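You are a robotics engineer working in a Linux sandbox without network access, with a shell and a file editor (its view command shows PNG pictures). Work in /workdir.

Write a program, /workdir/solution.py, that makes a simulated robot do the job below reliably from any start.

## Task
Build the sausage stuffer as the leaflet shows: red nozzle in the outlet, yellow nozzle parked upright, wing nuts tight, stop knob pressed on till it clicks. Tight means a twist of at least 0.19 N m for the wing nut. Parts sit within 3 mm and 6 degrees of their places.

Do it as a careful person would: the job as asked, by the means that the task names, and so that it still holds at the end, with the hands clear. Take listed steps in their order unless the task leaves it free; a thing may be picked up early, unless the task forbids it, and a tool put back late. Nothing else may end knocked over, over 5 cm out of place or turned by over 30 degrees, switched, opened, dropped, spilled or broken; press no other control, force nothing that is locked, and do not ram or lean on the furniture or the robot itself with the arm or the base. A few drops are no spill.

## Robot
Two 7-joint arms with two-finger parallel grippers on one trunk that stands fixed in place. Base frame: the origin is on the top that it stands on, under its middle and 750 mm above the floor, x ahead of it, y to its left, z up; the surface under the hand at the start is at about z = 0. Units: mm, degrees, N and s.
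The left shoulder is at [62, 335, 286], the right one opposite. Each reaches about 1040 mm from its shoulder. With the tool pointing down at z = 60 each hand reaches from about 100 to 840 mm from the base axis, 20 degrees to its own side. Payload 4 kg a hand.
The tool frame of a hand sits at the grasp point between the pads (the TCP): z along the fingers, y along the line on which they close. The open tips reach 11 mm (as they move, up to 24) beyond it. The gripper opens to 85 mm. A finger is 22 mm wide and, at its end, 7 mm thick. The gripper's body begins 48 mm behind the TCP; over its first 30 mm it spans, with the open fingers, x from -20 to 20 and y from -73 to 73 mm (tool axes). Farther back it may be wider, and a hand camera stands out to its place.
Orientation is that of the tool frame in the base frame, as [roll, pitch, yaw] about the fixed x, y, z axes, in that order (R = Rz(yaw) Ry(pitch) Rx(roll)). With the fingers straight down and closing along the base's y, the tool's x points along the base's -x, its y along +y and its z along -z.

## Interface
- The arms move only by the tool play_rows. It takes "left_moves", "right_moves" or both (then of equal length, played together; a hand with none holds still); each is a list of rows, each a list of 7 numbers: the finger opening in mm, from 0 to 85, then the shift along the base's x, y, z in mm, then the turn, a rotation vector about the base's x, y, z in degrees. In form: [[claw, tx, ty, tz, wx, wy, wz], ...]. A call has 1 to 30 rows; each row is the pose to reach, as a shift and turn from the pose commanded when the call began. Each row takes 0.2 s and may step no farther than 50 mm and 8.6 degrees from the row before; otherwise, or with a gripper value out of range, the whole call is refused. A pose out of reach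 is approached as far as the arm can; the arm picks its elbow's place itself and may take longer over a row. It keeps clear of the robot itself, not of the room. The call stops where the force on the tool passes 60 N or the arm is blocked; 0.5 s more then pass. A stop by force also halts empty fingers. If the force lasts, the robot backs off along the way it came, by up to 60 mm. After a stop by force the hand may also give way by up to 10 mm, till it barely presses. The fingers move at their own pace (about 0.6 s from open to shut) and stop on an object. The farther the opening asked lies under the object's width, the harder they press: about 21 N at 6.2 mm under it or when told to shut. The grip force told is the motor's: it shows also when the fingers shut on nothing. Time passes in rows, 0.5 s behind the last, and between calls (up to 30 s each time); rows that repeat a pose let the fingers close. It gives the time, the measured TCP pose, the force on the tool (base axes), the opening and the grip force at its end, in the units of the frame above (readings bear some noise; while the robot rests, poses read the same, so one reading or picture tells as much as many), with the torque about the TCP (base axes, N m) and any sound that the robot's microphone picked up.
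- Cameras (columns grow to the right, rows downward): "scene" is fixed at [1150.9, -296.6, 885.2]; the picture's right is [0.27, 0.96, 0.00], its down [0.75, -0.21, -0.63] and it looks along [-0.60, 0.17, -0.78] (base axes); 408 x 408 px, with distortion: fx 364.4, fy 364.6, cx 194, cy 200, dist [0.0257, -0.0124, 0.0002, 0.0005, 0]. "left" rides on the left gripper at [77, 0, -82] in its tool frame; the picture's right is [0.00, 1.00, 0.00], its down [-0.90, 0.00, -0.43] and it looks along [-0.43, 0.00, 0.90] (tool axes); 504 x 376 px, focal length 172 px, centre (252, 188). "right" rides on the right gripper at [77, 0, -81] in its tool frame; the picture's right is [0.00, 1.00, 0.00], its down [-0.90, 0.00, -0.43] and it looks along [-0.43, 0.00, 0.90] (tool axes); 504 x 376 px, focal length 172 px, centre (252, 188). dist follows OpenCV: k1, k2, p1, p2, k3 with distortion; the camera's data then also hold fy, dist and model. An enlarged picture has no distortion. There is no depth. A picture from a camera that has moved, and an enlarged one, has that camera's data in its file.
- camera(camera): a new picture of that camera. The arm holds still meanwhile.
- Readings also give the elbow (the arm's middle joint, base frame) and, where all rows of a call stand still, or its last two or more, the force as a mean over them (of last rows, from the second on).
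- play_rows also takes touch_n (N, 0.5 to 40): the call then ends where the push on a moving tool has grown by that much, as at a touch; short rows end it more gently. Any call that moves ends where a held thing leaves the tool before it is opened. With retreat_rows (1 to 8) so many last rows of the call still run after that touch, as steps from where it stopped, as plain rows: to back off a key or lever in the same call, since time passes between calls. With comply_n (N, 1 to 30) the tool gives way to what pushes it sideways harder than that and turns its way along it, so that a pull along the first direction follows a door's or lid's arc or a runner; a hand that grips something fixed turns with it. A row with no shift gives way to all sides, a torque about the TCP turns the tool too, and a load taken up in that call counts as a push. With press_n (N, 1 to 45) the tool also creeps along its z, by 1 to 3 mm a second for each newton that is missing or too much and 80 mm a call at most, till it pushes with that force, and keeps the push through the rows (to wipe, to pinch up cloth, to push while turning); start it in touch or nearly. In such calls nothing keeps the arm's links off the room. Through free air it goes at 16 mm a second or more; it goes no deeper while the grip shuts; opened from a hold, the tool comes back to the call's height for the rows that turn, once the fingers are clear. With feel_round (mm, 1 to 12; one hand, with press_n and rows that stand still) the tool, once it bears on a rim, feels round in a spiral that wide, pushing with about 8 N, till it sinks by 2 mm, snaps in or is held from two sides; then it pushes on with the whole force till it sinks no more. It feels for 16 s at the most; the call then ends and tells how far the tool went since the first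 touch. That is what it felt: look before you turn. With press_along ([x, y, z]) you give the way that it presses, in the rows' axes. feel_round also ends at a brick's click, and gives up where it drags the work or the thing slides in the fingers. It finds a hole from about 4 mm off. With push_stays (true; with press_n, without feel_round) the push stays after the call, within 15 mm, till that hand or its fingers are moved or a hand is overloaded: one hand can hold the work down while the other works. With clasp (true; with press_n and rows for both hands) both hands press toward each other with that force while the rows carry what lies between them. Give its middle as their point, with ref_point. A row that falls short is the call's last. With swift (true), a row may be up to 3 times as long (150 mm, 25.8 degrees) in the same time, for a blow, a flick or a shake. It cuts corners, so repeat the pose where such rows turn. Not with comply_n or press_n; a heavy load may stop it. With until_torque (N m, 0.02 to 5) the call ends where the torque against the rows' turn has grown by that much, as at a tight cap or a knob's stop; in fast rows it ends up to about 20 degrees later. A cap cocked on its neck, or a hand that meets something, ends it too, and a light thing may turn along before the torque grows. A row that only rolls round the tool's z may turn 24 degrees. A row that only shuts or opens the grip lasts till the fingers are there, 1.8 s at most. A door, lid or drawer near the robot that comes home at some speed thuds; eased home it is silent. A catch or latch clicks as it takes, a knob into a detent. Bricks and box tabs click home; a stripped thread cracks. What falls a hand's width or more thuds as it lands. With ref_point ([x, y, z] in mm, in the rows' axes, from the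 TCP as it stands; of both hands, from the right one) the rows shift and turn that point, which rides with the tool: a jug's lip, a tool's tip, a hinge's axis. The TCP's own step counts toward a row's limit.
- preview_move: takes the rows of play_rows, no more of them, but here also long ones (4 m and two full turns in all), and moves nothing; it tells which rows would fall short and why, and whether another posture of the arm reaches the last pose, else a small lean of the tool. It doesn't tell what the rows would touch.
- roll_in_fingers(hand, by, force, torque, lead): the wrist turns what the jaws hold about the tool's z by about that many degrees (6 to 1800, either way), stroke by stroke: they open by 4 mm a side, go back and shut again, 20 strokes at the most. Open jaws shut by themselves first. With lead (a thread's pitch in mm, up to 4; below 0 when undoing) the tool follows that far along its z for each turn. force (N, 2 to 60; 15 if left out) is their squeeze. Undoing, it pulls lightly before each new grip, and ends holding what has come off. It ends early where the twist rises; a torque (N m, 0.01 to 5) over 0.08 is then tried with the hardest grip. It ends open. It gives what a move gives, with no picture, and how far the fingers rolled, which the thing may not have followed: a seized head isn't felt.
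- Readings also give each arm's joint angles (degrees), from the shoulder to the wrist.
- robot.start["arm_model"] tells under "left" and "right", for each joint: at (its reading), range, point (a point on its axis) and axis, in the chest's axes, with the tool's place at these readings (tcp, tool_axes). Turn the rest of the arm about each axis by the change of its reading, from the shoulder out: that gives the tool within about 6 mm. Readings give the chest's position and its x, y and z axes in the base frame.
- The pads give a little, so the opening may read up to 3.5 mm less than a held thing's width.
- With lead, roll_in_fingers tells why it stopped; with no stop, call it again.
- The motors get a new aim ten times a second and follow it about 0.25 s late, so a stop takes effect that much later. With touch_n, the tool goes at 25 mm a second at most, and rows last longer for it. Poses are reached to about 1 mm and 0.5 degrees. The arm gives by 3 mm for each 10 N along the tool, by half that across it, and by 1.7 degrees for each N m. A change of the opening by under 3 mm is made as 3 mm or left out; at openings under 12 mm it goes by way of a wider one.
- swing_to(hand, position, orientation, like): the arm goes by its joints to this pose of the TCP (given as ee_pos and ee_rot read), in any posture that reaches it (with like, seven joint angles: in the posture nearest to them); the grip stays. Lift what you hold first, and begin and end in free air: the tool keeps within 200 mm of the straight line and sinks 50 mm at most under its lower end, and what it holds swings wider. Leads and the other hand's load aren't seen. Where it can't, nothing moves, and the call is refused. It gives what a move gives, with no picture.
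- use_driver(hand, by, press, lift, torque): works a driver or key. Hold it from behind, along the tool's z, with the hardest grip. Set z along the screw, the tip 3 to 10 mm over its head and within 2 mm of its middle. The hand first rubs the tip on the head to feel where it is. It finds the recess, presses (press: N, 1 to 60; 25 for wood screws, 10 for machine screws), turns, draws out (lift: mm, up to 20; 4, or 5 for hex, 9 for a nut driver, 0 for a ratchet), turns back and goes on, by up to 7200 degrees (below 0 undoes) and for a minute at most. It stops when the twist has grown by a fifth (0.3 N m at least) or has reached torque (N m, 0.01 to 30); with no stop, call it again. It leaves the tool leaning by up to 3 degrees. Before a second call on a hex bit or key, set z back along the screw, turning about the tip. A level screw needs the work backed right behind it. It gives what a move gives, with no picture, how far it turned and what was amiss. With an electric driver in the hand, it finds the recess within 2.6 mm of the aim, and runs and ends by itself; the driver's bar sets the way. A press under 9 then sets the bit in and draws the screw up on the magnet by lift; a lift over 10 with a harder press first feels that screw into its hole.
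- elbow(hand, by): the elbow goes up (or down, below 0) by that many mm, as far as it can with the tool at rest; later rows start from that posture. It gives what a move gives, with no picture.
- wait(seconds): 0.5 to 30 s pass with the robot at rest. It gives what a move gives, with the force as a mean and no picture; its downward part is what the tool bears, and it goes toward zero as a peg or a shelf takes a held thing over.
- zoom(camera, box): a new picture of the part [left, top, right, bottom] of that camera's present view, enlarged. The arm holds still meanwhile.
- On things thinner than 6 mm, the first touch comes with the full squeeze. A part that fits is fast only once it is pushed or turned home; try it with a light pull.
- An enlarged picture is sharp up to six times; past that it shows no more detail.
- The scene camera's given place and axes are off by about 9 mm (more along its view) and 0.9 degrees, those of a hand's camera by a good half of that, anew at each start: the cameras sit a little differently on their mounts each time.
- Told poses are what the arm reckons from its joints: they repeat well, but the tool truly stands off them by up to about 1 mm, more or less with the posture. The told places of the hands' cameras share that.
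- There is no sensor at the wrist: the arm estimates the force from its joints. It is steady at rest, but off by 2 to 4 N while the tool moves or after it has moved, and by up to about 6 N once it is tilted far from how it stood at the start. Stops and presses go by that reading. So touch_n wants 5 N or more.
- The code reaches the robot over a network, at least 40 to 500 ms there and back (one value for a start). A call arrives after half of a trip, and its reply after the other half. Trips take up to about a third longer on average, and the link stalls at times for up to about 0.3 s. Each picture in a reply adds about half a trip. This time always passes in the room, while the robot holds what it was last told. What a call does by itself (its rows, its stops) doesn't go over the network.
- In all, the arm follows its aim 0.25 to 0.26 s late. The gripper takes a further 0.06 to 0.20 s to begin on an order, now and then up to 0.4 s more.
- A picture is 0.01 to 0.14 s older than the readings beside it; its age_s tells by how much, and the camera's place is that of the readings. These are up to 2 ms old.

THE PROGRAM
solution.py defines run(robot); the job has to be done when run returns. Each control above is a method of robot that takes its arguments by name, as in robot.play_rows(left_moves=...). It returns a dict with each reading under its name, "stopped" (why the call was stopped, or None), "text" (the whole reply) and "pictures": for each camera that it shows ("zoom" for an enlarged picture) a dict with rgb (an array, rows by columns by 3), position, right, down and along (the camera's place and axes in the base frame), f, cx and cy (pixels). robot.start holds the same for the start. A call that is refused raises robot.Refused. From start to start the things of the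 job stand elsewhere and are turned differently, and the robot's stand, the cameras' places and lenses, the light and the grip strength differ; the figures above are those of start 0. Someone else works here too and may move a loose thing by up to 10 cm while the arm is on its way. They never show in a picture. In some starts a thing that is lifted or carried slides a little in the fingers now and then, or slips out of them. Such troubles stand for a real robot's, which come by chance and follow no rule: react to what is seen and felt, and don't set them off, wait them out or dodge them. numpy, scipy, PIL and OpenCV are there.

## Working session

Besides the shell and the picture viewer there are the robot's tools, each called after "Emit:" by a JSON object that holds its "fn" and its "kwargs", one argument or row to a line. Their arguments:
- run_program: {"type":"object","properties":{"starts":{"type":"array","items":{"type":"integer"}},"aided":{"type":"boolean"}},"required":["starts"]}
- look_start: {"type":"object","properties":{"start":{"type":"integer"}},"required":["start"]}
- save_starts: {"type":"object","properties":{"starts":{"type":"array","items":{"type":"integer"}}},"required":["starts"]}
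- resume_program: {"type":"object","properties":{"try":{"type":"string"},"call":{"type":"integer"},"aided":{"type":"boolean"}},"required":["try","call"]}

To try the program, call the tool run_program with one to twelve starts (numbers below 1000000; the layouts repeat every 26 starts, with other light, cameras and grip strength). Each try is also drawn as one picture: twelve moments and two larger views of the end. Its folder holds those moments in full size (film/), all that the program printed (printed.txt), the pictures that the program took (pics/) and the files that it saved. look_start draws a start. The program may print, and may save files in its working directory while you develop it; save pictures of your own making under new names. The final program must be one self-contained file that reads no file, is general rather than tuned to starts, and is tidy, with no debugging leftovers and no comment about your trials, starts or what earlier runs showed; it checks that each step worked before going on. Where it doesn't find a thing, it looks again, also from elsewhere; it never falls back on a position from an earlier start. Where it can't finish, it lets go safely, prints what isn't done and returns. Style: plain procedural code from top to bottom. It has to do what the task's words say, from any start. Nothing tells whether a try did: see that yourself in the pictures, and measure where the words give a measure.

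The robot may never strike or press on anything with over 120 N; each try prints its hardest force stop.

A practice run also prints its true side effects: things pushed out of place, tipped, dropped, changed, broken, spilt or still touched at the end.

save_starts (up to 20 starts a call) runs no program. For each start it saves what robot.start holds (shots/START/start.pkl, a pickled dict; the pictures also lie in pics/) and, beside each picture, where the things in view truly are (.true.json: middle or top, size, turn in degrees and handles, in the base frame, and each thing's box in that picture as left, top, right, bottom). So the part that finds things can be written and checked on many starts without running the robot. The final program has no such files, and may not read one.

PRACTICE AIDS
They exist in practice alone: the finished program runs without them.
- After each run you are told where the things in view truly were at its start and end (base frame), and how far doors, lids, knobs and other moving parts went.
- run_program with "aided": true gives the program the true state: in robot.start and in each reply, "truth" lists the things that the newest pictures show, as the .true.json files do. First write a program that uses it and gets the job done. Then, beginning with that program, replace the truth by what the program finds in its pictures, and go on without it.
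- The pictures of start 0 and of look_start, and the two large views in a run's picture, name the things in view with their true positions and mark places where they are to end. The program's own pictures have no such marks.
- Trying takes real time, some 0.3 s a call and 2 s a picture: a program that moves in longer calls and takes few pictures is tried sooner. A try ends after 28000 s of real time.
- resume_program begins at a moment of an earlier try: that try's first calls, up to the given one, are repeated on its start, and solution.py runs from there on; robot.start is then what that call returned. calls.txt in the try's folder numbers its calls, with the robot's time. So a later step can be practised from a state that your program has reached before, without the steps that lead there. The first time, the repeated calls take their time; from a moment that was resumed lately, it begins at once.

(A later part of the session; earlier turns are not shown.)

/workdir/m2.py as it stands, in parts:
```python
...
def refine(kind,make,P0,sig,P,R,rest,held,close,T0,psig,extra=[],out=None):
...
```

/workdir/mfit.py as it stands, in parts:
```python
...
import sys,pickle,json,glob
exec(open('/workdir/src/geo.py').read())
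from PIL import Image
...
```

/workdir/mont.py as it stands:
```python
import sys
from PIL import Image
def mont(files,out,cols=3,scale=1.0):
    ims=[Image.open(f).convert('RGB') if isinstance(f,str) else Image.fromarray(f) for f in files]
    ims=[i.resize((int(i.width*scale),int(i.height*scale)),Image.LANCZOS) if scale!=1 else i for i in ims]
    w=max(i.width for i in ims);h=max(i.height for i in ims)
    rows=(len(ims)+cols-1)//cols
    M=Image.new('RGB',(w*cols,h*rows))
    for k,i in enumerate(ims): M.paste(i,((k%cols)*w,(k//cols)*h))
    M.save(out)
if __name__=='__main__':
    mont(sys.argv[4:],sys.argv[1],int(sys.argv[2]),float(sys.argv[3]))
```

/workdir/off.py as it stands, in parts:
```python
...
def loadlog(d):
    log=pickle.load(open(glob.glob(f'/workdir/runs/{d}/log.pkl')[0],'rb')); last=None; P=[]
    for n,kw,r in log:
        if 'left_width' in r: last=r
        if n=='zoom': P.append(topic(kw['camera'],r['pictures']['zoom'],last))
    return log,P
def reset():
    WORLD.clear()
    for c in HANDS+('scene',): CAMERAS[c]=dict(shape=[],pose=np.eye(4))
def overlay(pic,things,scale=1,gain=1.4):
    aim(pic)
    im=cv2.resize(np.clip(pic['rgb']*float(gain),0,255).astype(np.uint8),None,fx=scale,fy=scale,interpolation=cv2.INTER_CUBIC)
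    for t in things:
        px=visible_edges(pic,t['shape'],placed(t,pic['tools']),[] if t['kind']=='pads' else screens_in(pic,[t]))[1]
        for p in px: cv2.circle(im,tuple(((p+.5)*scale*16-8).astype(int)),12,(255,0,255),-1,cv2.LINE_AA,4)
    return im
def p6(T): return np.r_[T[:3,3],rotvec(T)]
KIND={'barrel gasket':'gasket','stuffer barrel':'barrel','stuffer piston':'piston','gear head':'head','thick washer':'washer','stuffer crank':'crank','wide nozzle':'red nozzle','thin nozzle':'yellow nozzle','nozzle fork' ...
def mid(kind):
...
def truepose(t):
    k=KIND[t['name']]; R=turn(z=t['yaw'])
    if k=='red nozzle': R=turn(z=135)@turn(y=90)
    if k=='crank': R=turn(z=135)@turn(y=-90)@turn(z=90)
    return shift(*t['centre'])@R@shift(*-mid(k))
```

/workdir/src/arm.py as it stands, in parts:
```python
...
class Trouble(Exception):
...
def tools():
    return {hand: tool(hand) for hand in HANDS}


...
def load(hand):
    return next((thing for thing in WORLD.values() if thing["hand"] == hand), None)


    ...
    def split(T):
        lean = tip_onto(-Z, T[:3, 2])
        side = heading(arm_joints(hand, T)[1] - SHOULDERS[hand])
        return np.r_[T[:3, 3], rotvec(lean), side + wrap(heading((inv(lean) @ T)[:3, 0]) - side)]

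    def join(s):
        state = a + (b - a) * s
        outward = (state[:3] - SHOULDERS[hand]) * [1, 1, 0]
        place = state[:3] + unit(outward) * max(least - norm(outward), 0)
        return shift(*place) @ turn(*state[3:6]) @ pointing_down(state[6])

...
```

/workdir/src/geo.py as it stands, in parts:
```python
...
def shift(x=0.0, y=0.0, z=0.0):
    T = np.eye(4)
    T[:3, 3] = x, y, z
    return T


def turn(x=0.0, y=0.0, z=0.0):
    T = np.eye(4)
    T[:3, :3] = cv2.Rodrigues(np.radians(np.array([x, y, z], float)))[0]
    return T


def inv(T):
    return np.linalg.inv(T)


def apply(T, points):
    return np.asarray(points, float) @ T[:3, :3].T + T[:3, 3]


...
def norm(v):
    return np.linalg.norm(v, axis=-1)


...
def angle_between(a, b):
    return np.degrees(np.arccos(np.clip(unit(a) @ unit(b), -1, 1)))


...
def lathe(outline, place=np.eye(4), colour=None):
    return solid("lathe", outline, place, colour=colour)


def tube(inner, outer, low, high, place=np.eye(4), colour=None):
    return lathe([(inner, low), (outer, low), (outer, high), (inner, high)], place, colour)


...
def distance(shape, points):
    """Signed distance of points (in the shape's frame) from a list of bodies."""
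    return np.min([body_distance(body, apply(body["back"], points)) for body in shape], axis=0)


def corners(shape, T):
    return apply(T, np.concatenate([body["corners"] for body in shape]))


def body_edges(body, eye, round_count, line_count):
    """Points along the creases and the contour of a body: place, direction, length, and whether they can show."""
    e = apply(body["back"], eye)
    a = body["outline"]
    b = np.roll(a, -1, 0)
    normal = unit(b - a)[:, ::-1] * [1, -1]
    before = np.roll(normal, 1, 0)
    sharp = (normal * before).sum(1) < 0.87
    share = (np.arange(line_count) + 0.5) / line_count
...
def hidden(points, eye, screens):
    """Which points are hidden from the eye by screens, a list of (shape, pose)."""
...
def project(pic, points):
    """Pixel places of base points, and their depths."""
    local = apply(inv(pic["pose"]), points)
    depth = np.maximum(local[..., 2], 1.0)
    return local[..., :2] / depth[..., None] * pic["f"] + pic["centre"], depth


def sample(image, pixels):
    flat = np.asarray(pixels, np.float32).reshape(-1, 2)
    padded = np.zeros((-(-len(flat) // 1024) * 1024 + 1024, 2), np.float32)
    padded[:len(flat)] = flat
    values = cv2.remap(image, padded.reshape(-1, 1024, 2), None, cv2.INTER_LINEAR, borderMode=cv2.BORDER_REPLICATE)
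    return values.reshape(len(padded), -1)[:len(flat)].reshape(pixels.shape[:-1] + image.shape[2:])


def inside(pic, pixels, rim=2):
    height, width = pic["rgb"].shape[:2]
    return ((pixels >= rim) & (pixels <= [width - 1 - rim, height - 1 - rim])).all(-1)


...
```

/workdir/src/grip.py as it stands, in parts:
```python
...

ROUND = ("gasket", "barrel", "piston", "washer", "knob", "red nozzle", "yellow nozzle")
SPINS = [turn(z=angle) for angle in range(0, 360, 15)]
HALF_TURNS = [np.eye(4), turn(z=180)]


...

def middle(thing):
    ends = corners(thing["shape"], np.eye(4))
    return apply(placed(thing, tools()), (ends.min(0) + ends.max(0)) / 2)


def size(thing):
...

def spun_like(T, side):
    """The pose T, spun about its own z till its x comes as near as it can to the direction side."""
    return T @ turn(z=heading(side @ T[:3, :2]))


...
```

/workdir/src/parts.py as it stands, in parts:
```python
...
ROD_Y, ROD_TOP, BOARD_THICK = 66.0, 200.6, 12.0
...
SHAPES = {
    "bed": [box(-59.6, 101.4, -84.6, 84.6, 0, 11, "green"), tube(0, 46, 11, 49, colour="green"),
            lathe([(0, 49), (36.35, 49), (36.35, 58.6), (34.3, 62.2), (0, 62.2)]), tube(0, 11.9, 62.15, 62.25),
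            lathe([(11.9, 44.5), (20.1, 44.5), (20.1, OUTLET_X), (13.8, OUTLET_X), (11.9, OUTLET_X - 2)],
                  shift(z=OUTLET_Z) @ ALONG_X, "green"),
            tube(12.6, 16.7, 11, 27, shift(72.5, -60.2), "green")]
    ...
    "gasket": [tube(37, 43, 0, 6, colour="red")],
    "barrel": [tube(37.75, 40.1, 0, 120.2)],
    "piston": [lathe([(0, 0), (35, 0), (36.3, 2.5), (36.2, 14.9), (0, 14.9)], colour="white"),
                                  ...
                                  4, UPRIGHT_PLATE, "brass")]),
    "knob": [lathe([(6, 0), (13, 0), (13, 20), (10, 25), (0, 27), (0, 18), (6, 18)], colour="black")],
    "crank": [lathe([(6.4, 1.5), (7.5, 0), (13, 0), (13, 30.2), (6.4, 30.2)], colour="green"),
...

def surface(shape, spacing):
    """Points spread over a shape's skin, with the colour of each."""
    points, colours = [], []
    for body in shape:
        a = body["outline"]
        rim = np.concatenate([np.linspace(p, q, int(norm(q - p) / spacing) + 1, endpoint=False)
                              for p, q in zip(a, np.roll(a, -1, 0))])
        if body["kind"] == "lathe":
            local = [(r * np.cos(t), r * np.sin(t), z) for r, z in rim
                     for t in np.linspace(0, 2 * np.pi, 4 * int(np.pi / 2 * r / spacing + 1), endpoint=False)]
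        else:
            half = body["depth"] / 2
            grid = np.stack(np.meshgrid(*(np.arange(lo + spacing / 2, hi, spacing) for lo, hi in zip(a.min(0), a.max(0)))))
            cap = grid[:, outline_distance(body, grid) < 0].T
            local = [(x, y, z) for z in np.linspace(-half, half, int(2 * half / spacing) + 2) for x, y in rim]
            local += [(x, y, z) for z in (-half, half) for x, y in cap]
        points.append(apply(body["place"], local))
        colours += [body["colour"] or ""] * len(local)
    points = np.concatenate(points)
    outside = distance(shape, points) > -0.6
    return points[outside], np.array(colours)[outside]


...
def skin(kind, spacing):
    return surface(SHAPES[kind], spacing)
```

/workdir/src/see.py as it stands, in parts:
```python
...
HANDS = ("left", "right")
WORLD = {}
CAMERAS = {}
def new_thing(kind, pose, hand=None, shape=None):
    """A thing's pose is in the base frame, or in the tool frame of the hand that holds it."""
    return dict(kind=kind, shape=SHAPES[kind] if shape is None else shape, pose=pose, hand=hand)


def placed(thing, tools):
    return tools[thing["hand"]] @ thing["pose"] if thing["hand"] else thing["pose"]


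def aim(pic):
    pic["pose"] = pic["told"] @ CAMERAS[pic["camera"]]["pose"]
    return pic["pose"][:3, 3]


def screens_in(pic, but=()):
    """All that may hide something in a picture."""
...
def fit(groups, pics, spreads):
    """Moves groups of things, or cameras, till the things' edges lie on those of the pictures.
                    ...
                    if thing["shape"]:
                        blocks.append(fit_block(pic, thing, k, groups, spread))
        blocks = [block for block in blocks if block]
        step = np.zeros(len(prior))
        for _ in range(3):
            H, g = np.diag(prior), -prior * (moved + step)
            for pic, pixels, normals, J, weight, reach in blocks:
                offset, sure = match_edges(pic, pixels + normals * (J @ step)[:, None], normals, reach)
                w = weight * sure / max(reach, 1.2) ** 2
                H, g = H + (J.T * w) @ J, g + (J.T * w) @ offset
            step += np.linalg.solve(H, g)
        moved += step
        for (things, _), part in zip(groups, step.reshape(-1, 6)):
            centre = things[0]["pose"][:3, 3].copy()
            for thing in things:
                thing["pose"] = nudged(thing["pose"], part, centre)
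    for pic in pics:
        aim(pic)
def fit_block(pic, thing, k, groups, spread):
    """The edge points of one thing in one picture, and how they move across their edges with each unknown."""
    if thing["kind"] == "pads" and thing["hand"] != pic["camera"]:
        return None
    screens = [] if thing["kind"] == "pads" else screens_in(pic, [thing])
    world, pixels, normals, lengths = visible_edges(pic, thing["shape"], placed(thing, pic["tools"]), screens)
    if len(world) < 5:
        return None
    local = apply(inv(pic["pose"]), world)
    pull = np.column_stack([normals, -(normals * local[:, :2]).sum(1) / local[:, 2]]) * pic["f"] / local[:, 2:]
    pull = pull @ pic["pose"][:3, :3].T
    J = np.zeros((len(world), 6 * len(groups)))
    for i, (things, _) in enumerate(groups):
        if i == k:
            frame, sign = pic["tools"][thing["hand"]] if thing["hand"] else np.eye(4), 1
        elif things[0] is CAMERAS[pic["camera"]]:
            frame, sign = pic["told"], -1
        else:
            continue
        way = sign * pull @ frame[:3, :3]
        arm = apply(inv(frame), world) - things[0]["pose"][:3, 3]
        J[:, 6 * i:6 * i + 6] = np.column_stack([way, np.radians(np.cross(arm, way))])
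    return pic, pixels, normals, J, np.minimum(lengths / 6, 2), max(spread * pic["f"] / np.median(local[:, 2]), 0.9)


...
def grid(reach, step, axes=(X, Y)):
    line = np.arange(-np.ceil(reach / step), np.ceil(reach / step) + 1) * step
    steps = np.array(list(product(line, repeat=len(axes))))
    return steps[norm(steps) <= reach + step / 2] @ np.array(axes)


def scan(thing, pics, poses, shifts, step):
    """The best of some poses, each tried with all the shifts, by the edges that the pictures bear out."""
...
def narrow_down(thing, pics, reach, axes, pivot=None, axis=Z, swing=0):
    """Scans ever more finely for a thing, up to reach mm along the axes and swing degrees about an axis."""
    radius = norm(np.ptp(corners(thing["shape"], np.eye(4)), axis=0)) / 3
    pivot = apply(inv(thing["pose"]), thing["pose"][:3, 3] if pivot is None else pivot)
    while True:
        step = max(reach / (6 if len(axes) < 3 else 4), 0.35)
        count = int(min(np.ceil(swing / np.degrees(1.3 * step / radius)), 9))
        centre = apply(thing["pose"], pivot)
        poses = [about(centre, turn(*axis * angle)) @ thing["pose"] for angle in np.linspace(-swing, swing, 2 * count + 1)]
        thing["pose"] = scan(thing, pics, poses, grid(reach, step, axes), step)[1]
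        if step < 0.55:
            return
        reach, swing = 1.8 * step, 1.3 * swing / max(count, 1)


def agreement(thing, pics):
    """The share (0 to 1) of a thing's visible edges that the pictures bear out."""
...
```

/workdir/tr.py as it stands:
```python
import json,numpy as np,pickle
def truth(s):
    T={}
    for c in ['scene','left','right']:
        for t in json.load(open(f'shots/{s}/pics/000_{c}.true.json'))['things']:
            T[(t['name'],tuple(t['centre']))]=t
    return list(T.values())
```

```bash
cd /workdir && python3 - <<'E'
s=open('src/see.py').read()
s=s.replace("""                w = weight * sure / max(reach, 1.2) ** 2
""","""                w = weight * sure
""")
s=s.replace("""    return pic, pixels, normals, J, np.minimum(lengths / 6, 2), max(spread * pic["f"] / np.median(local[:, 2]), 0.9)
""","""    scale = pic["f"] / np.median(local[:, 2])
    weight = np.minimum(lengths / 6, 2)
    weight *= min(1, 1.2 * size(thing) / weight.sum()) / max(max(spread, 0.2) * scale, 1.2) ** 2
    return pic, pixels, normals, J, weight, max(spread * scale, 0.9)
""")
s=s.replace('''def aim(pic):''','''def bounds(thing):
    ends = corners(thing["shape"], np.eye(4))
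    return ends.min(0), ends.max(0)


def size(thing):
    return norm(np.ptp(bounds(thing), axis=0)) / 2


def aim(pic):''')
s=s.replace('''    radius = norm(np.ptp(corners(thing["shape"], np.eye(4)), axis=0)) / 3
''','''    radius = size(thing) * 2 / 3
''')
open('src/see.py','w').write(s)
s=open('src/grip.py').read()
i=s.index('def middle(thing):'); j=s.index('def spun_like')
s=s[:i]+'''def middle(thing):
    return apply(placed(thing, tools()), np.mean(bounds(thing), axis=0))


'''+s[j:]
s=s.replace('''ROUND = ("gasket", "barrel", "piston", "washer", "knob", "red nozzle", "yellow nozzle")
''','')
open('src/grip.py','w').write(s)
s=open('src/parts.py').read()
s=s.replace('''    "knob": [lathe([(6, 0), (13, 0), (13, 20), (10, 25), (0, 27), (0, 18), (6, 18)], colour="black")],''','''    "knob": [lathe([(6, 0), (13, 0), (13, 22), (10, 28), (0, 28), (0, 11.3), (6, 11.3)], colour="black")],''')
s=s.replace('''[tube(37.75, 40.1, 0, 120.2)]''','''[tube(37.75, 40.1, 0, 120.2, colour="black")]''')
s=s.replace('''

def surface(shape''','''ROUND = ("gasket", "barrel", "piston", "washer", "knob", "red nozzle", "yellow nozzle")


def surface(shape''')
open('src/parts.py','w').write(s)
E
cat > src/find.py <<'E'


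# ---------------------------------------------------------------- finding things

LYING = turn(y=90)
RESTS = {  # the ways in which a part lies at rest, the usual one first
    "bed": [np.eye(4)],
    "gasket": [np.eye(4)],
    "barrel": [np.eye(4), LYING],
    "piston": [np.eye(4), turn(y=100.5)],
    "head": [np.eye(4), turn(x=150), turn(x=210), turn(y=-160), turn(y=145)],
    "washer": [np.eye(4), LYING],
    "nut": [np.eye(4), turn(x=57), LYING @ turn(z=22), LYING @ turn(z=-22), turn(x=180)],
    "knob": [np.eye(4), LYING, turn(x=180)],
    "crank": [turn(x=90), turn(x=-90)],
    "red nozzle": [LYING, turn(y=94), turn(y=78), np.eye(4)],
    "fork": [np.eye(4), LYING],
    "yellow nozzle": [np.eye(4), turn(y=97), turn(y=78)],
}
HOLDER_HEIGHTS = {"gasket": 8.0, "washer": 8.0, "red nozzle": 5.0}
SURE, LIKELY = 0.55, 0.36


def ramp(value, low, high):
    return np.clip((value - low) / (high - low), 0, 1)


def clear_view(pic, but=()):
    """A mask of the pixels that show neither the hands nor a known thing."""
    aim(pic)
    mask = np.ones(pic["rgb"].shape[:2], np.float32)
    for shape, T in screens_in(pic, but):
        for body in shape:
            pixels, depth = project(pic, apply(T, hull_points(body)))
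            if depth.min() > 1:
                cv2.fillConvexPoly(mask, cv2.convexHull(np.clip(pixels, -2e4, 2e4).round().astype(np.int32)), 0)
    return cv2.erode(mask, np.ones((3, 3)))


def colour_map(pic, colour):
    """How much each pixel looks like a colour, with the board taken as grey."""
    if not pic["colours"]:
        logs = np.log(cv2.GaussianBlur(pic["rgb"].astype(np.float32), (0, 0), 0.9) + 5)
        grey = np.full(3, np.median(logs))
        if "board" in WORLD:
            board = WORLD["board"]
            pixels = project(pic, apply(board["pose"], lattice(*bounds(board), 10).reshape(-1, 3)))[0]
            pixels = pixels[inside(pic, pixels) & (sample(clear_view(pic, [board]), pixels) > 0.5)]
            if len(pixels) > 25:
                grey = np.median(sample(logs, pixels), axis=0)
        red, green, blue = np.moveaxis(logs - grey.astype(np.float32), -1, 0)
        a, b, light = red - green, blue - green, (red + green + blue) / 3
        plain = ramp(np.hypot(a, b), 0.3, 0.15)
        pic["colours"] = dict(
            green=ramp(a, -0.06, -0.2) * ramp(b, 0.05, -0.1), red=ramp(a + 0.7 * b, 0.25, 0.45),
            yellow=ramp(b, -0.55, -0.75) * ramp(a, 0.6, 0.45) * ramp(light, -0.9, -0.6),
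            brass=ramp(b, -0.33, -0.48) * ramp(a, 0.1, 0.2) * ramp(a, 0.6, 0.48) * ramp(light, -0.2, -0.5),
            black=plain * ramp(light, -0.5, -0.85), white=plain * ramp(light, 0.1, 0.24))
    return pic["colours"][colour]


def lattice(low, high, step):
    """Points in rows and columns over a rectangle at z = 0."""
    x, y = np.meshgrid(np.arange(low[0], high[0], step), np.arange(low[1], high[1], step))
    return np.dstack([x, y, 0 * x])


def paint(kind):
    """The main colour of a part, and points of its skin that have it."""
    points, colours = skin(kind, 3)
    colour = colours[colours != ""][0]
    points = points[colours == colour]
    return colour, points[::len(points) // 200 + 1]


def colour_share(thing, pics):
    """The share of a thing's painted skin that has the right colour in the pictures."""
    colour, points = paint(thing["kind"])
    values = []
    for pic in pics:
        eye, world = aim(pic), apply(placed(thing, pic["tools"]), points)
        pixels = project(pic, world)[0]
        seen = inside(pic, pixels)
        seen[seen] = ~hidden(world[seen], eye, screens_in(pic, [thing]))
        values += list(sample(colour_map(pic, colour), pixels[seen]))
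    return np.sum(values) / max(len(values), 10)


def likeness(thing, pics):
    """How well edges and colour bear a thing's pose out, from 0 to about 0.9."""
    return agreement(thing, pics) * (0.3 + 0.7 * ramp(colour_share(thing, pics), 0, 0.45))


def showing(pics, point, rim=0):
    """The pictures that show a base point, the sharpest first."""
    for pic in pics:
        aim(pic)
    seen = [pic for pic in pics if inside(pic, project(pic, point)[0], rim)]
    return sorted(seen, key=lambda pic: project(pic, point)[1] / pic["f"])


def floor_under(point):
    """The height of the board at a point, or of the table beside it."""
    board = WORLD["board"]
    local = apply(inv(board["pose"]), point)
    over = distance(board["shape"], local * [1, 1, 0] - Z) < 0
    return apply(board["pose"], local * [1, 1, 0])[2] - (0 if over else BOARD_THICK)


def resting(kind, R, point, floor):
    """The pose of a part that lies on the floor, turned by R, with its painted middle over a point."""
    centre = apply(R, paint(kind)[1].mean(0))
    return shift(point[0] - centre[0], point[1] - centre[1], floor - apply(R, skin(kind, 3)[0])[:, 2].min()) @ R


def colour_spots(kind, pics, masks, plane, count):
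    """The places over a lattice at which the pictures hold most of a part's colour."""
    colour, points = paint(kind)
    step = norm(plane[0, 1] - plane[0, 0])
    extent = np.sqrt(np.sort(points.var(0))[1:].mean()) / step
    heights = [resting(kind, R, (0, 0), 0) for R in RESTS[kind][:2]]
    peaks = 0
    for height in {round(apply(T, points.mean(0))[2] / 12) * 12 + lift for T in heights for lift in (-8, 4)}:
        total = weight = 0
        for pic, mask in zip(pics, masks):
            pixels = project(pic, plane + height * Z)[0]
            free = sample(mask, pixels) * inside(pic, pixels)
            total, weight = total + free * sample(colour_map(pic, colour), pixels), weight + free
        share = total / (weight + 0.3)
        peaks = np.maximum(peaks, cv2.GaussianBlur(share, (0, 0), extent) - cv2.GaussianBlur(share, (0, 0), 2.5 * extent))
    spots = []
    while len(spots) < count and peaks.max() > 0.015:
        spots.append(plane[np.unravel_index(np.argmax(peaks), peaks.shape)])
        peaks[norm(plane - spots[-1]) < max(2 * extent * step, 14)] = 0
    return spots


def poses_at(kind, spot, usual):
    """Sets of poses in which a part may lie at a spot: in its usual way, or else in all the others."""
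    floor = floor_under(spot) if "board" in WORLD else spot[2]
    floors = [floor] + ([floor + HOLDER_HEIGHTS[kind]] if usual and kind in HOLDER_HEIGHTS else [])
    ways = RESTS[kind][:1] if usual else RESTS[kind][1:] + [turn(y=15) @ RESTS[kind][0], turn(x=15) @ RESTS[kind][0]]
    step = 20 if kind in ("nut", "knob", "washer") else 12
    return [[resting(kind, turn(z=yaw) @ R, spot, height) for yaw in ([0] if kind in ROUND and R[2, 2] ** 2 > 0.99 else range(0, 360, step))]
            for R in ways for height in floors]


def try_spot(thing, pics, spot, usual):
    """The best pose of a thing near a spot, and its likeness."""
    reach = 6 + size(thing) / 4
    views = showing(pics, spot, -40)[:3]
    best = 0.0, thing["pose"]
    tries = [scan(thing, views, poses, grid(reach, reach / 7), reach / 7) for poses in poses_at(thing["kind"], spot, usual)]
    for _, thing["pose"] in sorted(tries, key=lambda found: -found[0])[:3] if views else []:
        centre = apply(thing["pose"], np.mean(bounds(thing), axis=0))
        narrow_down(thing, views, reach / 4, (X, Y), centre, Z, 10)
        fit([([thing], [2, 2, 0.7, 1, 1, 4] if usual else [3, 3, 3, 5, 5, 5])], views, (1.2, 0.7, 0.5, 0.3))
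        best = max(best, (likeness(thing, views), thing["pose"]), key=lambda found: found[0])
    return best


def find(kind, pics, plane):
    """Searches pictures for a part that isn't among the known things. Gives it with its likeness."""
    thing = new_thing(kind, np.eye(4))
    masks = [clear_view(pic, [WORLD.get("board")]) for pic in pics]
    spots = colour_spots(kind, pics, masks, plane, 7)
    best = 0.0, thing["pose"]
    for usual, spot in product((True, False), spots):
        if best[0] < SURE:
            best = max(best, try_spot(thing, pics, spot, usual), key=lambda found: found[0])
    thing["pose"] = best[1]
    return thing, best[0]


def board_plane():
    low, high = bounds(WORLD["board"])
    return apply(WORLD["board"]["pose"], lattice(low - 130, high + 130, 3))
E
python3 - <<'E'
s=open('/workdir/src/geo.py').read()
s=s.replace('''def body_edges(''','''def hull_points(body):
    if body["kind"] == "lathe":
        local = [(r * np.cos(t), r * np.sin(t), z) for r, z in body["outline"] for t in np.arange(16) * np.pi / 8]
    else:
        local = [(x, y, z * body["depth"]) for x, y in body["outline"] for z in (-0.5, 0.5)]
    return apply(body["place"], local)


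def body_edges(''')
open('/workdir/src/geo.py','w').write(s)
E
cat > t4.py <<'E'
import os; os.environ['SRC']='geo parts see find'
from off import *
from tr import truth
CAL=pickle.load(open('cal009.pkl','rb'))
ORDER=['head','barrel','piston','crank','red nozzle','yellow nozzle','gasket','fork','knob','washer','washer','nut','nut']
for s in map(int,sys.argv[1:]):
    reset(); log,P=loadlog(f'009_start{s}')
    for h in HANDS: CAMERAS[h]['pose']=CAL[s][0][h]
    B=CAL[s][1]
    for k in ('bed','board','holders'): WORLD[k]=new_thing(k,B.copy())
    T=truth(s); pics=[P[i] for i in (0,3,4,6)]; out=[]
    WORLD['leaflet']=new_thing('leaflet',truepose([t for t in T if 'leaflet' in t['name']][0]))
    for n,k in enumerate(ORDER):
        t0=time.time(); th,q=find(k,pics,board_plane())
        c=apply(th['pose'],np.mean(bounds(th),axis=0))
        e=min((c-t['centre'] for t in T if KIND[t['name']]==k),key=norm)
        out.append('%s %.2f e%.0f t%.0f %.0fs%s'%(k[:4],q,norm(e),angle_between(th['pose'][:3,2],Z),time.time()-t0,' <<<' if norm(e)>5 or q<LIKELY else ''))
        if q>LIKELY: WORLD[k+str(n)]=th
    print(s,' | '.join(out),flush=True)
    mont([overlay(p,list(WORLD.values())) for p in pics],f'/tmp/s{s}.png',2)
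E
(python3 t4.py 0 2 5 12 > /tmp/o1 2>&1 &  python3 t4.py 13 16 19 22 25 > /tmp/o2 2>&1; wait); cat /tmp/o1 /tmp/o2
```

```text
0 head 0.61 e0 t0 2s | barr 0.77 e1 t0 0s | pist 0.84 e1 t0 0s | cran 0.76 e1 t90 6s | red  0.67 e1 t91 1s | yell 0.82 e1 t0 1s | gask 0.88 e1 t1 0s | fork 0.59 e1 t2 4s | knob 0.76 e1 t1 0s | wash 0.57 e618 t89 5s <<< | wash 0.54 e173 t89 7s <<< | nut 0.56 e1 t0 1s | nut 0.56 e2 t15 5s
2 head 0.60 e1 t0 2s | barr 0.86 e1 t0 0s | pist 0.84 e1 t0 0s | cran 0.78 e2 t90 7s | red  0.76 e1 t90 1s | yell 0.80 e1 t0 1s | gask 0.90 e1 t0 0s | fork 0.33 e624 t91 17s <<< | knob 0.59 e11 t91 2s <<< | wash 0.59 e163 t94 2s <<< | wash 0.68 e193 t90 2s <<< | nut 0.60 e1 t0 1s | nut 0.50 e1 t89 15s
5 head 0.59 e2 t0 2s | barr 0.40 e100 t16 9s <<< | pist 0.83 e1 t0 0s | cran 0.76 e3 t90 6s | red  0.77 e4 t90 2s | yell 0.82 e1 t0 2s | gask 0.89 e1 t1 1s | fork 0.25 e610 t14 19s <<< | knob 0.73 e1 t0 0s | wash 0.64 e617 t88 3s <<< | wash 0.61 e614 t88 7s <<< | nut 0.57 e1 t0 1s | nut 0.52 e0 t0 19s
12 head 0.61 e1 t0 2s | barr 0.85 e1 t0 0s | pist 0.80 e1 t0 1s | cran 0.80 e1 t90 7s | red  0.76 e0 t91 2s | yell 0.71 e12 t1 1s <<< | gask 0.62 e13 t1 1s <<< | fork 0.61 e1 t2 6s | knob 0.70 e1 t0 0s | wash 0.76 e177 t0 1s <<< | wash 0.82 e1 t0 2s | nut 0.57 e1 t0 3s | nut 0.38 e1 t57 24s
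13 head 0.63 e0 t0 2s | barr 0.82 e0 t1 0s | pist 0.81 e1 t0 1s | cran 0.77 e2 t90 5s | red  0.78 e1 t91 1s | yell 0.81 e0 t0 2s | gask 0.63 e13 t0 0s <<< | fork 0.60 e1 t2 4s | knob 0.76 e1 t0 0s | wash 0.54 e145 t95 6s <<< | wash 0.51 e164 t92 7s <<< | nut 0.63 e1 t0 1s | nut 0.47 e0 t14 16s
16 head 0.62 e0 t0 2s | barr 0.84 e1 t0 0s | pist 0.83 e1 t0 0s | cran 0.76 e2 t90 6s | red  0.77 e2 t91 1s | yell 0.81 e2 t1 0s | gask 0.60 e14 t0 0s <<< | fork 0.42 e94 t16 16s <<< | knob 0.78 e4 t0 0s | wash 0.55 e140 t95 6s <<< | wash 0.66 e139 t95 2s <<< | nut 0.56 e1 t0 1s | nut 0.38 e80 t84 15s <<<
19 head 0.64 e1 t0 2s | barr 0.67 e1 t0 0s | pist 0.80 e1 t0 0s | cran 0.77 e1 t90 7s | red  0.77 e1 t91 2s | yell 0.83 e0 t0 1s | gask 0.90 e1 t0 1s | fork 0.31 e613 t0 18s <<< | knob 0.79 e1 t1 0s | wash 0.46 e110 t91 7s <<< | wash 0.83 e2 t0 2s | nut 0.53 e2 t14 19s | nut 0.34 e126 t91 18s <<<
22 head 0.60 e1 t0 2s | barr 0.84 e1 t0 0s | pist 0.77 e2 t0 0s | cran 0.76 e2 t90 8s | red  0.75 e1 t91 2s | yell 0.78 e1 t0 1s | gask 0.90 e1 t0 1s | fork 0.21 e614 t90 20s <<< | knob 0.75 e2 t0 0s | wash 0.65 e234 t90 5s <<< | wash 0.54 e204 t88 7s <<< | nut 0.59 e1 t0 1s | nut 0.48 e1 t0 18s
25 head 0.60 e1 t0 2s | barr 0.81 e1 t0 0s | pist 0.84 e1 t0 0s | cran 0.78 e2 t90 7s | red  0.76 e1 t91 1s | yell 0.83 e1 t1 1s | gask 0.88 e1 t1 0s | fork 0.61 e1 t2 5s | knob 0.68 e1 t0 0s | wash 0.63 e190 t91 3s <<< | wash 0.53 e168 t83 7s <<< | nut 0.52 e1 t0 18s | nut 0.35 e508 t87 14s <<<
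```

```bash
cd /workdir && sed -i 's/masks = \[clear_view(pic, \[WORLD.get("board")\]) for pic in pics\]/masks = [clear_view(pic, [WORLD.get("board"), WORLD.get("holders")]) for pic in pics]/' src/find.py && (python3 t4.py 0 2 5 12 > /tmp/o1 2>&1 &  python3 t4.py 13 16 19 22 25 > /tmp/o2 2>&1; wait); cat /tmp/o1 /tmp/o2 | python3 -c "
import sys
for l in sys.stdin: print(l.split()[0],' | '.join(x for x in l.strip().split(' | ') if '<<<' in x or x[:3] in('was','nut','for')))"
```

```text
0 fork 0.59 e1 t2 1s | wash 0.86 e1 t0 1s | wash 0.86 e7 t0 1s <<< | nut 0.56 e1 t0 1s | nut 0.56 e2 t15 5s
2 fork 0.60 e1 t2 2s | knob 0.59 e11 t91 2s <<< | wash 0.83 e7 t0 1s <<< | wash 0.82 e7 t0 1s <<< | nut 0.60 e1 t0 1s | nut 0.50 e1 t89 14s
5 barr 0.40 e100 t16 8s <<< | fork 0.59 e1 t2 2s | wash 0.86 e1 t0 1s | wash 0.87 e7 t0 1s <<< | nut 0.57 e1 t0 1s | nut 0.52 e0 t0 15s
12 yell 0.71 e12 t1 0s <<< | fork 0.61 e1 t2 2s | wash 0.84 e1 t0 1s | wash 0.82 e1 t0 1s | nut 0.57 e1 t0 2s | nut 0.38 e1 t57 21s
13 fork 0.60 e1 t2 1s | wash 0.84 e7 t0 1s <<< | wash 0.54 e145 t95 6s <<< | nut 0.63 e1 t0 1s | nut 0.47 e0 t14 15s
16 fork 0.60 e0 t2 2s | wash 0.83 e1 t0 1s | wash 0.79 e0 t0 1s | nut 0.56 e1 t0 1s | nut 0.52 e1 t87 14s
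19 fork 0.63 e1 t2 1s | wash 0.83 e2 t0 1s | wash 0.83 e2 t0 1s | nut 0.53 e2 t14 14s | nut 0.34 e770 t90 14s <<<
22 fork 0.61 e2 t2 2s | wash 0.78 e1 t0 1s | wash 0.86 e6 t0 1s <<< | nut 0.59 e1 t0 1s | nut 0.48 e1 t0 16s
25 fork 0.61 e1 t2 2s | wash 0.82 e7 t0 1s <<< | wash 0.82 e1 t0 1s | nut 0.52 e1 t0 17s | nut 0.35 e508 t87 14s <<<
```

View /tmp/s16.png

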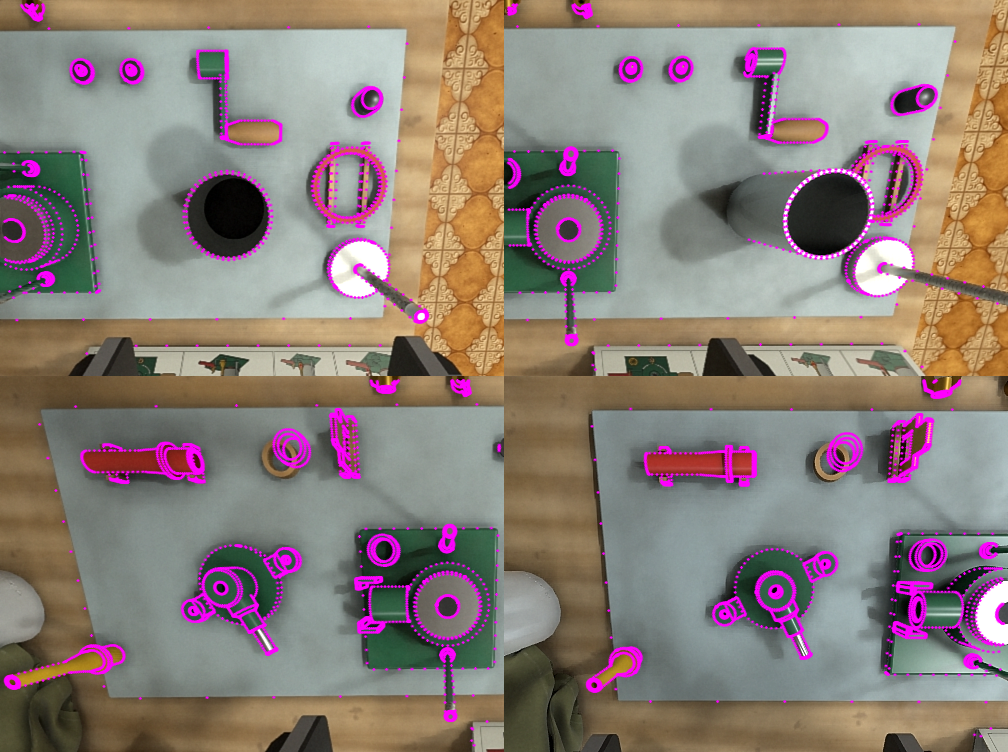

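```bash
cd /workdir && cat m2.py | head -60; ls runs/013_start20/o_*.jpg | tr '\n' ' ' | sed 's/runs\/013_start20\///g'
```

```text
# refine shapes on logged pictures with known poses
import os; os.environ['SRC']='geo parts see'
from off import *
import mfit as M
def pics_of(run,first):
    log=pickle.load(open(f'runs/{run}/log.pkl','rb')); last=None; P={}; R={}
    for i,(n,kw,r) in enumerate(log):
        if 'left_width' in r: last=r
        R[first+i+1]=last
        if n=='zoom' and last: P[first+i+1]=topic(kw['camera'],r['pictures']['zoom'],last)
    return P,R
reset()
w,cams,st,_=pickle.load(open('runs/010_start20/cp_cal.pkl','rb')); CAMERAS.update(cams)
A,RA=pics_of('010_start20',0); Bp,RB=pics_of('014_start20',129); Cp,RC=pics_of('013_start20',187)
def occ(p): return [(pad_shape(round(p['widths']['right'],1))+link_shape(round(p['widths']['right'])),p['tools']['right'])]
def refine(kind,make,P0,sig,P,R,rest,held,close,T0,psig,extra=[],out=None):
    P0=dict(P0,T=np.zeros(6),H=np.zeros(6),J=np.zeros((len(rest+held),3)))
    sig=dict(sig,T=psig,H=[.15,.4,.15,.4,.4,.2],J=.15)
    def build(Q):
        T=shift(*Q['T'][:3])@about(T0[:3,3],turn(*Q['T'][3:]))@T0; s=make(Q); out=[]
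        for j,i in enumerate(rest+held):
            p=P[i]; TT=T if i in rest else p['tools']['right']@M.d6(Q['H'])@inv(toolof(R[close],'right'))@T
            out.append((p,shift(*Q['J'][j]*(i in rest))@p['told']@CAMERAS['right']['pose'],s,TT,occ(p)+extra))
        return out
    Q=M.mfit(build,P0,sig,spreads=(3,2,1.5,1,1))
    if out: M.draw(build,Q,out,len(rest+held),1)
    return Q
if __name__=='__main__':
    up=[1,1,.1,.1,.1,0]
    g=lambda Q,k: float(Q[k])
    refine('barrel',lambda Q:[tube(g(Q,'ri'),g(Q,'ro'),0,g(Q,'h'))],dict(ri=37.5,ro=40,h=120),dict(ri=.5,ro=.5,h=.5),A,RA,[38,41],[47,49],43,shift(656,-227,12.5),up,out='/tmp/b.png')
    refine('piston',lambda Q:[lathe([(0,0),(g(Q,'r0'),0),(g(Q,'r'),g(Q,'z1')),(g(Q,'r'),g(Q,'z2')),(g(Q,'r3'),g(Q,'z3')),(0,g(Q,'z3'))]),lathe([(0,g(Q,'z3')),(g(Q,'q'),g(Q,'z3')),(g(Q,'q'),g(Q,'z4')),(g(Q,'q2'),g(Q,'h')),(0,g(Q,'h'))])],
       dict(r0=35,r=36.5,z1=2.5,z2=12.3,r3=35.1,z3=15,q=5.9,z4=181.5,q2=4.5,h=184),dict(r=.3,z1=1,z2=1,r3=.5,z3=.5,q=.3,z4=1,q2=.5,h=.3),A,RA,[56,59],[65,67],61,shift(661.6,-371.2,12.5),up)
    def noz(Q): return [lathe([(8.7,0),(10.3,0),(g(Q,'s'),1.5),(g(Q,'s'),g(Q,'f0')),(g(Q,'f'),g(Q,'f0')),(g(Q,'f'),g(Q,'f1')),(g(Q,'n'),g(Q,'f1')),(g(Q,'n'),g(Q,'t0')),(g(Q,'m'),g(Q,'t1')),(g(Q,'o'),115),(g(Q,'i'),115),(g(Q,'i'),60),(8.7,36)])]
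    sg=dict(s=.3,f0=.5,f=.3,f1=.5,n=.5,t0=3,m=.5,t1=3,o=.5,i=.5)
    refine('y',noz,dict(s=11.7,f0=25,f=16.6,f1=29,n=11.7,t0=36,m=6.5,t1=61,o=6.5,i=4.3),sg,Bp,RB,[170,173],[179,181],175,shift(292.4,64.6,12.5),up,out='/tmp/y.png')
    refine('r',noz,dict(s=11.7,f0=25,f=16.6,f1=29,n=11.7,t0=36,m=10.2,t1=60,o=10.2,i=8),sg,Bp,RB,[131,134],[140,142],136,shift(379.4,236.4,34)@turn(z=135)@turn(y=90),[1,1,.3,.5,.5,.5],out='/tmp/r.png')
    mont(['/tmp/b.png','/tmp/y.png','/tmp/r.png'],'/tmp/a.png',1,.8)
o_0191_0.jpg o_0194_1.jpg o_0200_2.jpg o_0202_3.jpg o_0256_4.jpg o_0259_5.jpg o_0265_6.jpg o_0268_7.jpg o_0274_8.jpg o_0277_9.jpg o_0279_0.jpg o_0282_1.jpg o_0288_2.jpg o_0290_3.jpg o_0297_4.jpg o_0305_5.jpg o_0307_6.jpg o_0310_7.jpg o_0316_8.jpg o_0318_9.jpg o_0325_0.jpg o_0326_1.jpg 
```

```bash
cd /workdir && python3 mont.py /tmp/a.png 3 1 runs/013_start20/o_{0191_0,0200_2,0256_4,0279_0,0288_2,0297_4}.jpg
```

```text
(no output)
```

View /tmp/a.png

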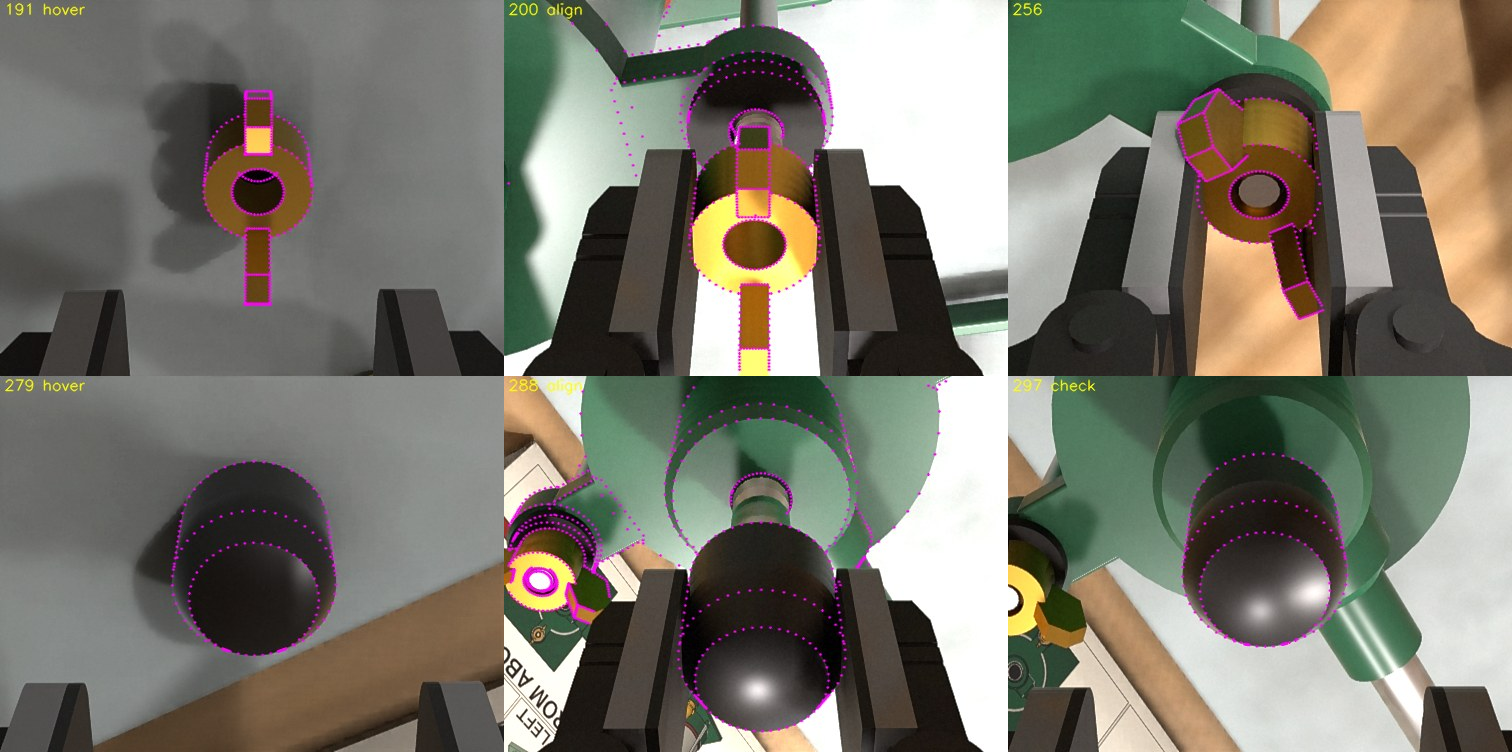

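```bash
cd /workdir && cat > m3.py <<'E'
from m2 import *
g=lambda Q,k: float(Q[k])
print([ (i,RC[i]['right_width']) for i in range(279,291)])
def kn(Q): return [lathe([(6,0),(g(Q,'r'),0),(g(Q,'r'),g(Q,'z1')),(g(Q,'r2'),g(Q,'z2')),(g(Q,'r3'),g(Q,'h')),(0,g(Q,'h')),(0,11),(6,11)])]
for init in (dict(r=13,z1=22,r2=11.5,z2=25,r3=8,h=27.5),dict(r=13,z1=23,r2=11,z2=25.5,r3=9,h=28)):
    refine('k',kn,init,dict(r=.3,z1=2,r2=1,z2=1,r3=1.5,h=.4),Cp,RC,[279,282],[288,290],284,shift(506.4,-247,12.5),[1.5,1.5,.1,.1,.1,0],out='/tmp/a.png')
E
python3 m3.py
```

```text
[(279, 40.0), (280, 40.0), (281, 40.0), (282, 40.0), (283, 40.0), (284, 25.6), (285, 25.6), (286, 25.6), (287, 25.6), (288, 25.6), (289, 25.6), (290, 25.6)]
q 0.55 rms 0.62
r=12.96~0.04; z1=19.98~0.21; r2=10.15~0.33; z2=24.66~0.52; r3=8.6~0.05; h=26.77~0.13; T=[-0.0, 0.08, -0.02, 0.01, -0.01, 0.0]; H=[0.03, 0.32, 0.09, -0.14, 0.0, 0.0]; J=[[-0.08, 0.12, -0.05], [0.12, -0.15, 0.01], [0.0, 0.0, 0.0], [0.0, 0.0, 0.0]]
q 0.53 rms 0.63
r=12.94~0.03; z1=20.05~0.15; r2=9.99~0.50; z2=25.01~0.78; r3=8.84~0.05; h=26.7~0.13; T=[0.01, 0.1, -0.03, -0.01, -0.0, 0.0]; H=[-0.02, 0.22, 0.1, -0.15, -0.08, -0.0]; J=[[-0.1, 0.12, -0.05], [0.1, -0.15, 0.03], [0.0, 0.0, 0.0], [0.0, 0.0, 0.0]]
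```

View /tmp/a.png

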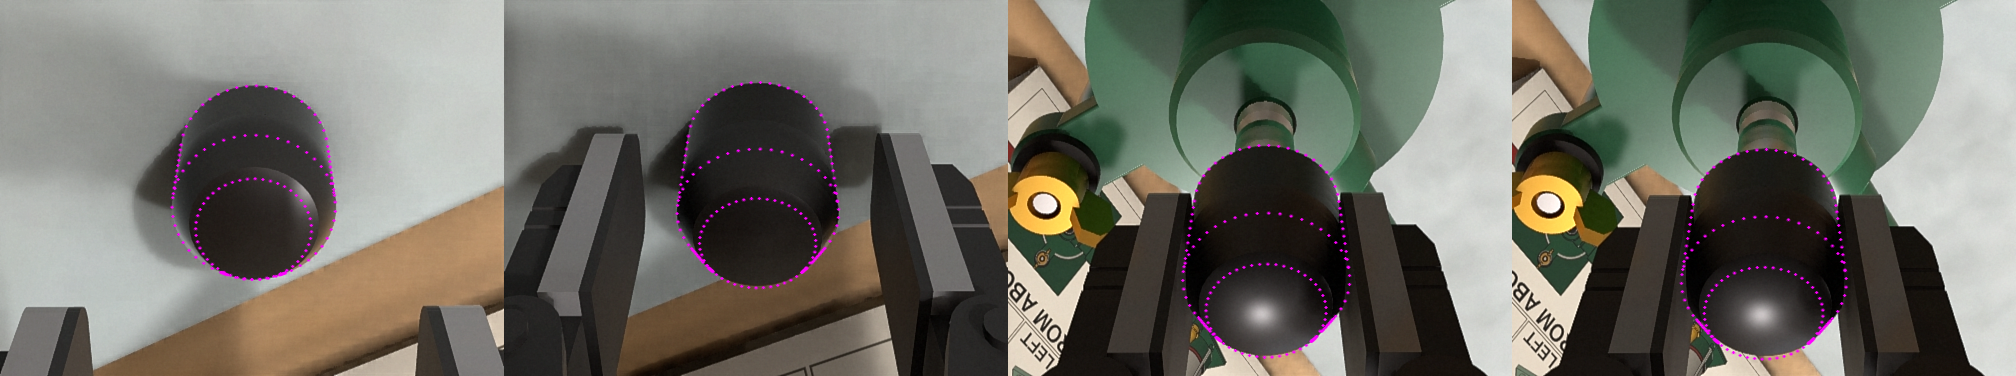

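```bash
cd /workdir && sed -i 's/(13, 22), (10, 28), (0, 28), (0, 11.3)/(13, 19.5), (10, 25), (5, 27.2), (0, 28), (0, 11.3)/' src/parts.py && cat > t5.py <<'E'
import os; os.environ['SRC']='geo parts see find'
from off import *
from tr import truth
CAL=pickle.load(open('cal009.pkl','rb'))
for s in (0,12,16,25):
    reset(); log,P=loadlog(f'009_start{s}')
    for h in HANDS: CAMERAS[h]['pose']=CAL[s][0][h]
    B=CAL[s][1]; pics=[P[i] for i in (0,3,4,6)]; out=[]
    for name,idx in (('rails',[0,1]),('ring',[2]),('slot',[3,4]),('cradle',[5,6])):
        th=new_thing('holders',B.copy(),shape=[SHAPES['holders'][i] for i in idx])
        narrow_down(th,pics,15,(X,Y)); fit([([th],[2,2,.1,.01,.01,.01])],pics,(1,.5,.3)); out.append((name,p6(inv(B)@th['pose'])[:2].round(1),round(agreement(th,pics),2)))
    th=new_thing('board',B.copy()); fit([([th],[5,5,.1,.01,.01,1])],pics,(4,2,1,.5)); out.append(('board',p6(inv(B)@th['pose']).round(1),round(agreement(th,pics),2)))
    print(*out)
E
python3 t5.py; python3 - <<'E'
import sys; sys.path.insert(0,'/workdir')
import os; os.chdir('/workdir')
from tr import *
for s in range(26):
    T=truth(s); b=[t for t in T if t['name']=='stuffer bed'][0]; l=[t for t in T if 'leaflet' in t['name']][0]; bo=[t for t in T if 'board' in t['name']][0]
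    print(s,b['centre'],np.round(np.subtract(bo['centre'],b['centre'])),np.round(np.subtract(l['centre'],b['centre'])),l['yaw'],end=' ;; ' if s%2==0 else '\n')
E
```

```text
('rails', array([ 3.4, 12.3]), np.float64(0.42)) ('ring', array([14.3,  9.7]), np.float64(0.77)) ('slot', array([2.6, 2. ]), np.float64(0.44)) ('cradle', array([ -7.7, -11.5]), np.float64(0.06)) ('board', array([ 1.5,  1.2, -0. , -0. , -0. ,  0. ]), np.float64(0.8))
('rails', array([2.5, 4.4]), np.float64(0.37)) ('ring', array([15.1, 10.8]), np.float64(0.75)) ('slot', array([2.2, 1.6]), np.float64(0.46)) ('cradle', array([-7.8,  3.6]), np.float64(0.11)) ('board', array([ 1.6,  1.5, -0. ,  0. , -0. , -0. ]), np.float64(0.76))
('rails', array([ 3.4, 13. ]), np.float64(0.35)) ('ring', array([14.2, 11.5]), np.float64(0.76)) ('slot', array([ 1.9, -2.1]), np.float64(0.5)) ('cradle', array([-7.8,  3.9]), np.float64(0.05)) ('board', array([ 1.9,  1.9, -0. ,  0. , -0. , -0.1]), np.float64(0.73))
('rails', array([ 3.1, 12.7]), np.float64(0.42)) ('ring', array([14.5, 10.1]), np.float64(0.76)) ('slot', array([2.2, 2. ]), np.float64(0.45)) ('cradle', array([-7.3,  4. ]), np.float64(0.03)) ('board', array([ 1. ,  1.4, -0.1,  0. , -0. , -0. ]), np.float64(0.78))
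0 [445.0, -119.0, 113.0] [ 39.  24. -97.] [ -14. -368.   20.] 133.0 ;; 1 [409.0, -13.0, 113.0] [ 40.  24. -97.] [  -7. -370.   20.] 128.0
2 [445.0, -49.0, 113.0] [ 39.  24. -97.] [  22. -363.   20.] 136.0 ;; 3 [445.0, 22.0, 113.0] [ 39.  24. -97.] [   1. -355.   20.] 138.0
4 [445.0, -49.0, 113.0] [ 39.  24. -97.] [  -1. -373.   20.] 130.0 ;; 5 [445.0, -119.0, 113.0] [ 39.  24. -97.] [  16. -349.   20.] 135.0
6 [445.0, -49.0, 113.0] [ 39.  24. -97.] [  21. -357.   20.] 138.0 ;; 7 [480.0, -84.0, 113.0] [ 40.  24. -97.] [ -29. -358.   20.] 134.0
8 [445.0, -49.0, 113.0] [ 39.  24. -97.] [  23. -345.   20.] 136.0 ;; 9 [445.0, -49.0, 113.0] [ 39.  24. -97.] [ -18. -349.   20.] 134.0
10 [445.0, 22.0, 113.0] [ 39.  24. -97.] [ -19. -355.   20.] 133.0 ;; 11 [480.0, -155.0, 113.0] [ 40.  24. -97.] [ -24. -337.   20.] 127.0
12 [445.0, 22.0, 113.0] [ 39.  24. -97.] [  26. -343.   20.] 135.0 ;; 13 [445.0, -190.0, 113.0] [ 39.  24. -97.] [ -28. -342.   20.] 134.0
14 [445.0, 22.0, 113.0] [ 39.  24. -97.] [   9. -353.   20.] 140.0 ;; 15 [445.0, 22.0, 113.0] [ 39.  24. -97.] [ -17. -332.   20.] 129.0
16 [445.0, -49.0, 113.0] [ 39.  24. -97.] [   0. -374.   20.] 135.0 ;; 17 [445.0, -119.0, 113.0] [ 39.  24. -97.] [ -32. -344.   20.] 129.0
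18 [409.0, -13.0, 113.0] [ 40.  24. -97.] [ -10. -331.   20.] 134.0 ;; 19 [409.0, -13.0, 113.0] [ 40.  24. -97.] [  -7. -344.   20.] 137.0
20 [445.0, -49.0, 113.0] [ 39.  24. -97.] [  -7. -347.   20.] 133.0 ;; 21 [445.0, 22.0, 113.0] [ 39.  24. -97.] [  -5. -354.   20.] 132.0
22 [409.0, -84.0, 113.0] [ 40.  24. -97.] [  -3. -372.   20.] 126.0 ;; 23 [409.0, -13.0, 113.0] [ 40.  24. -97.] [   6. -366.   20.] 129.0
24 [445.0, -119.0, 113.0] [ 39.  24. -97.] [ -14. -347.   20.] 136.0 ;; 25 [445.0, -49.0, 113.0] [ 39.  24. -97.] [ -15. -370.   20.] 134.0
```

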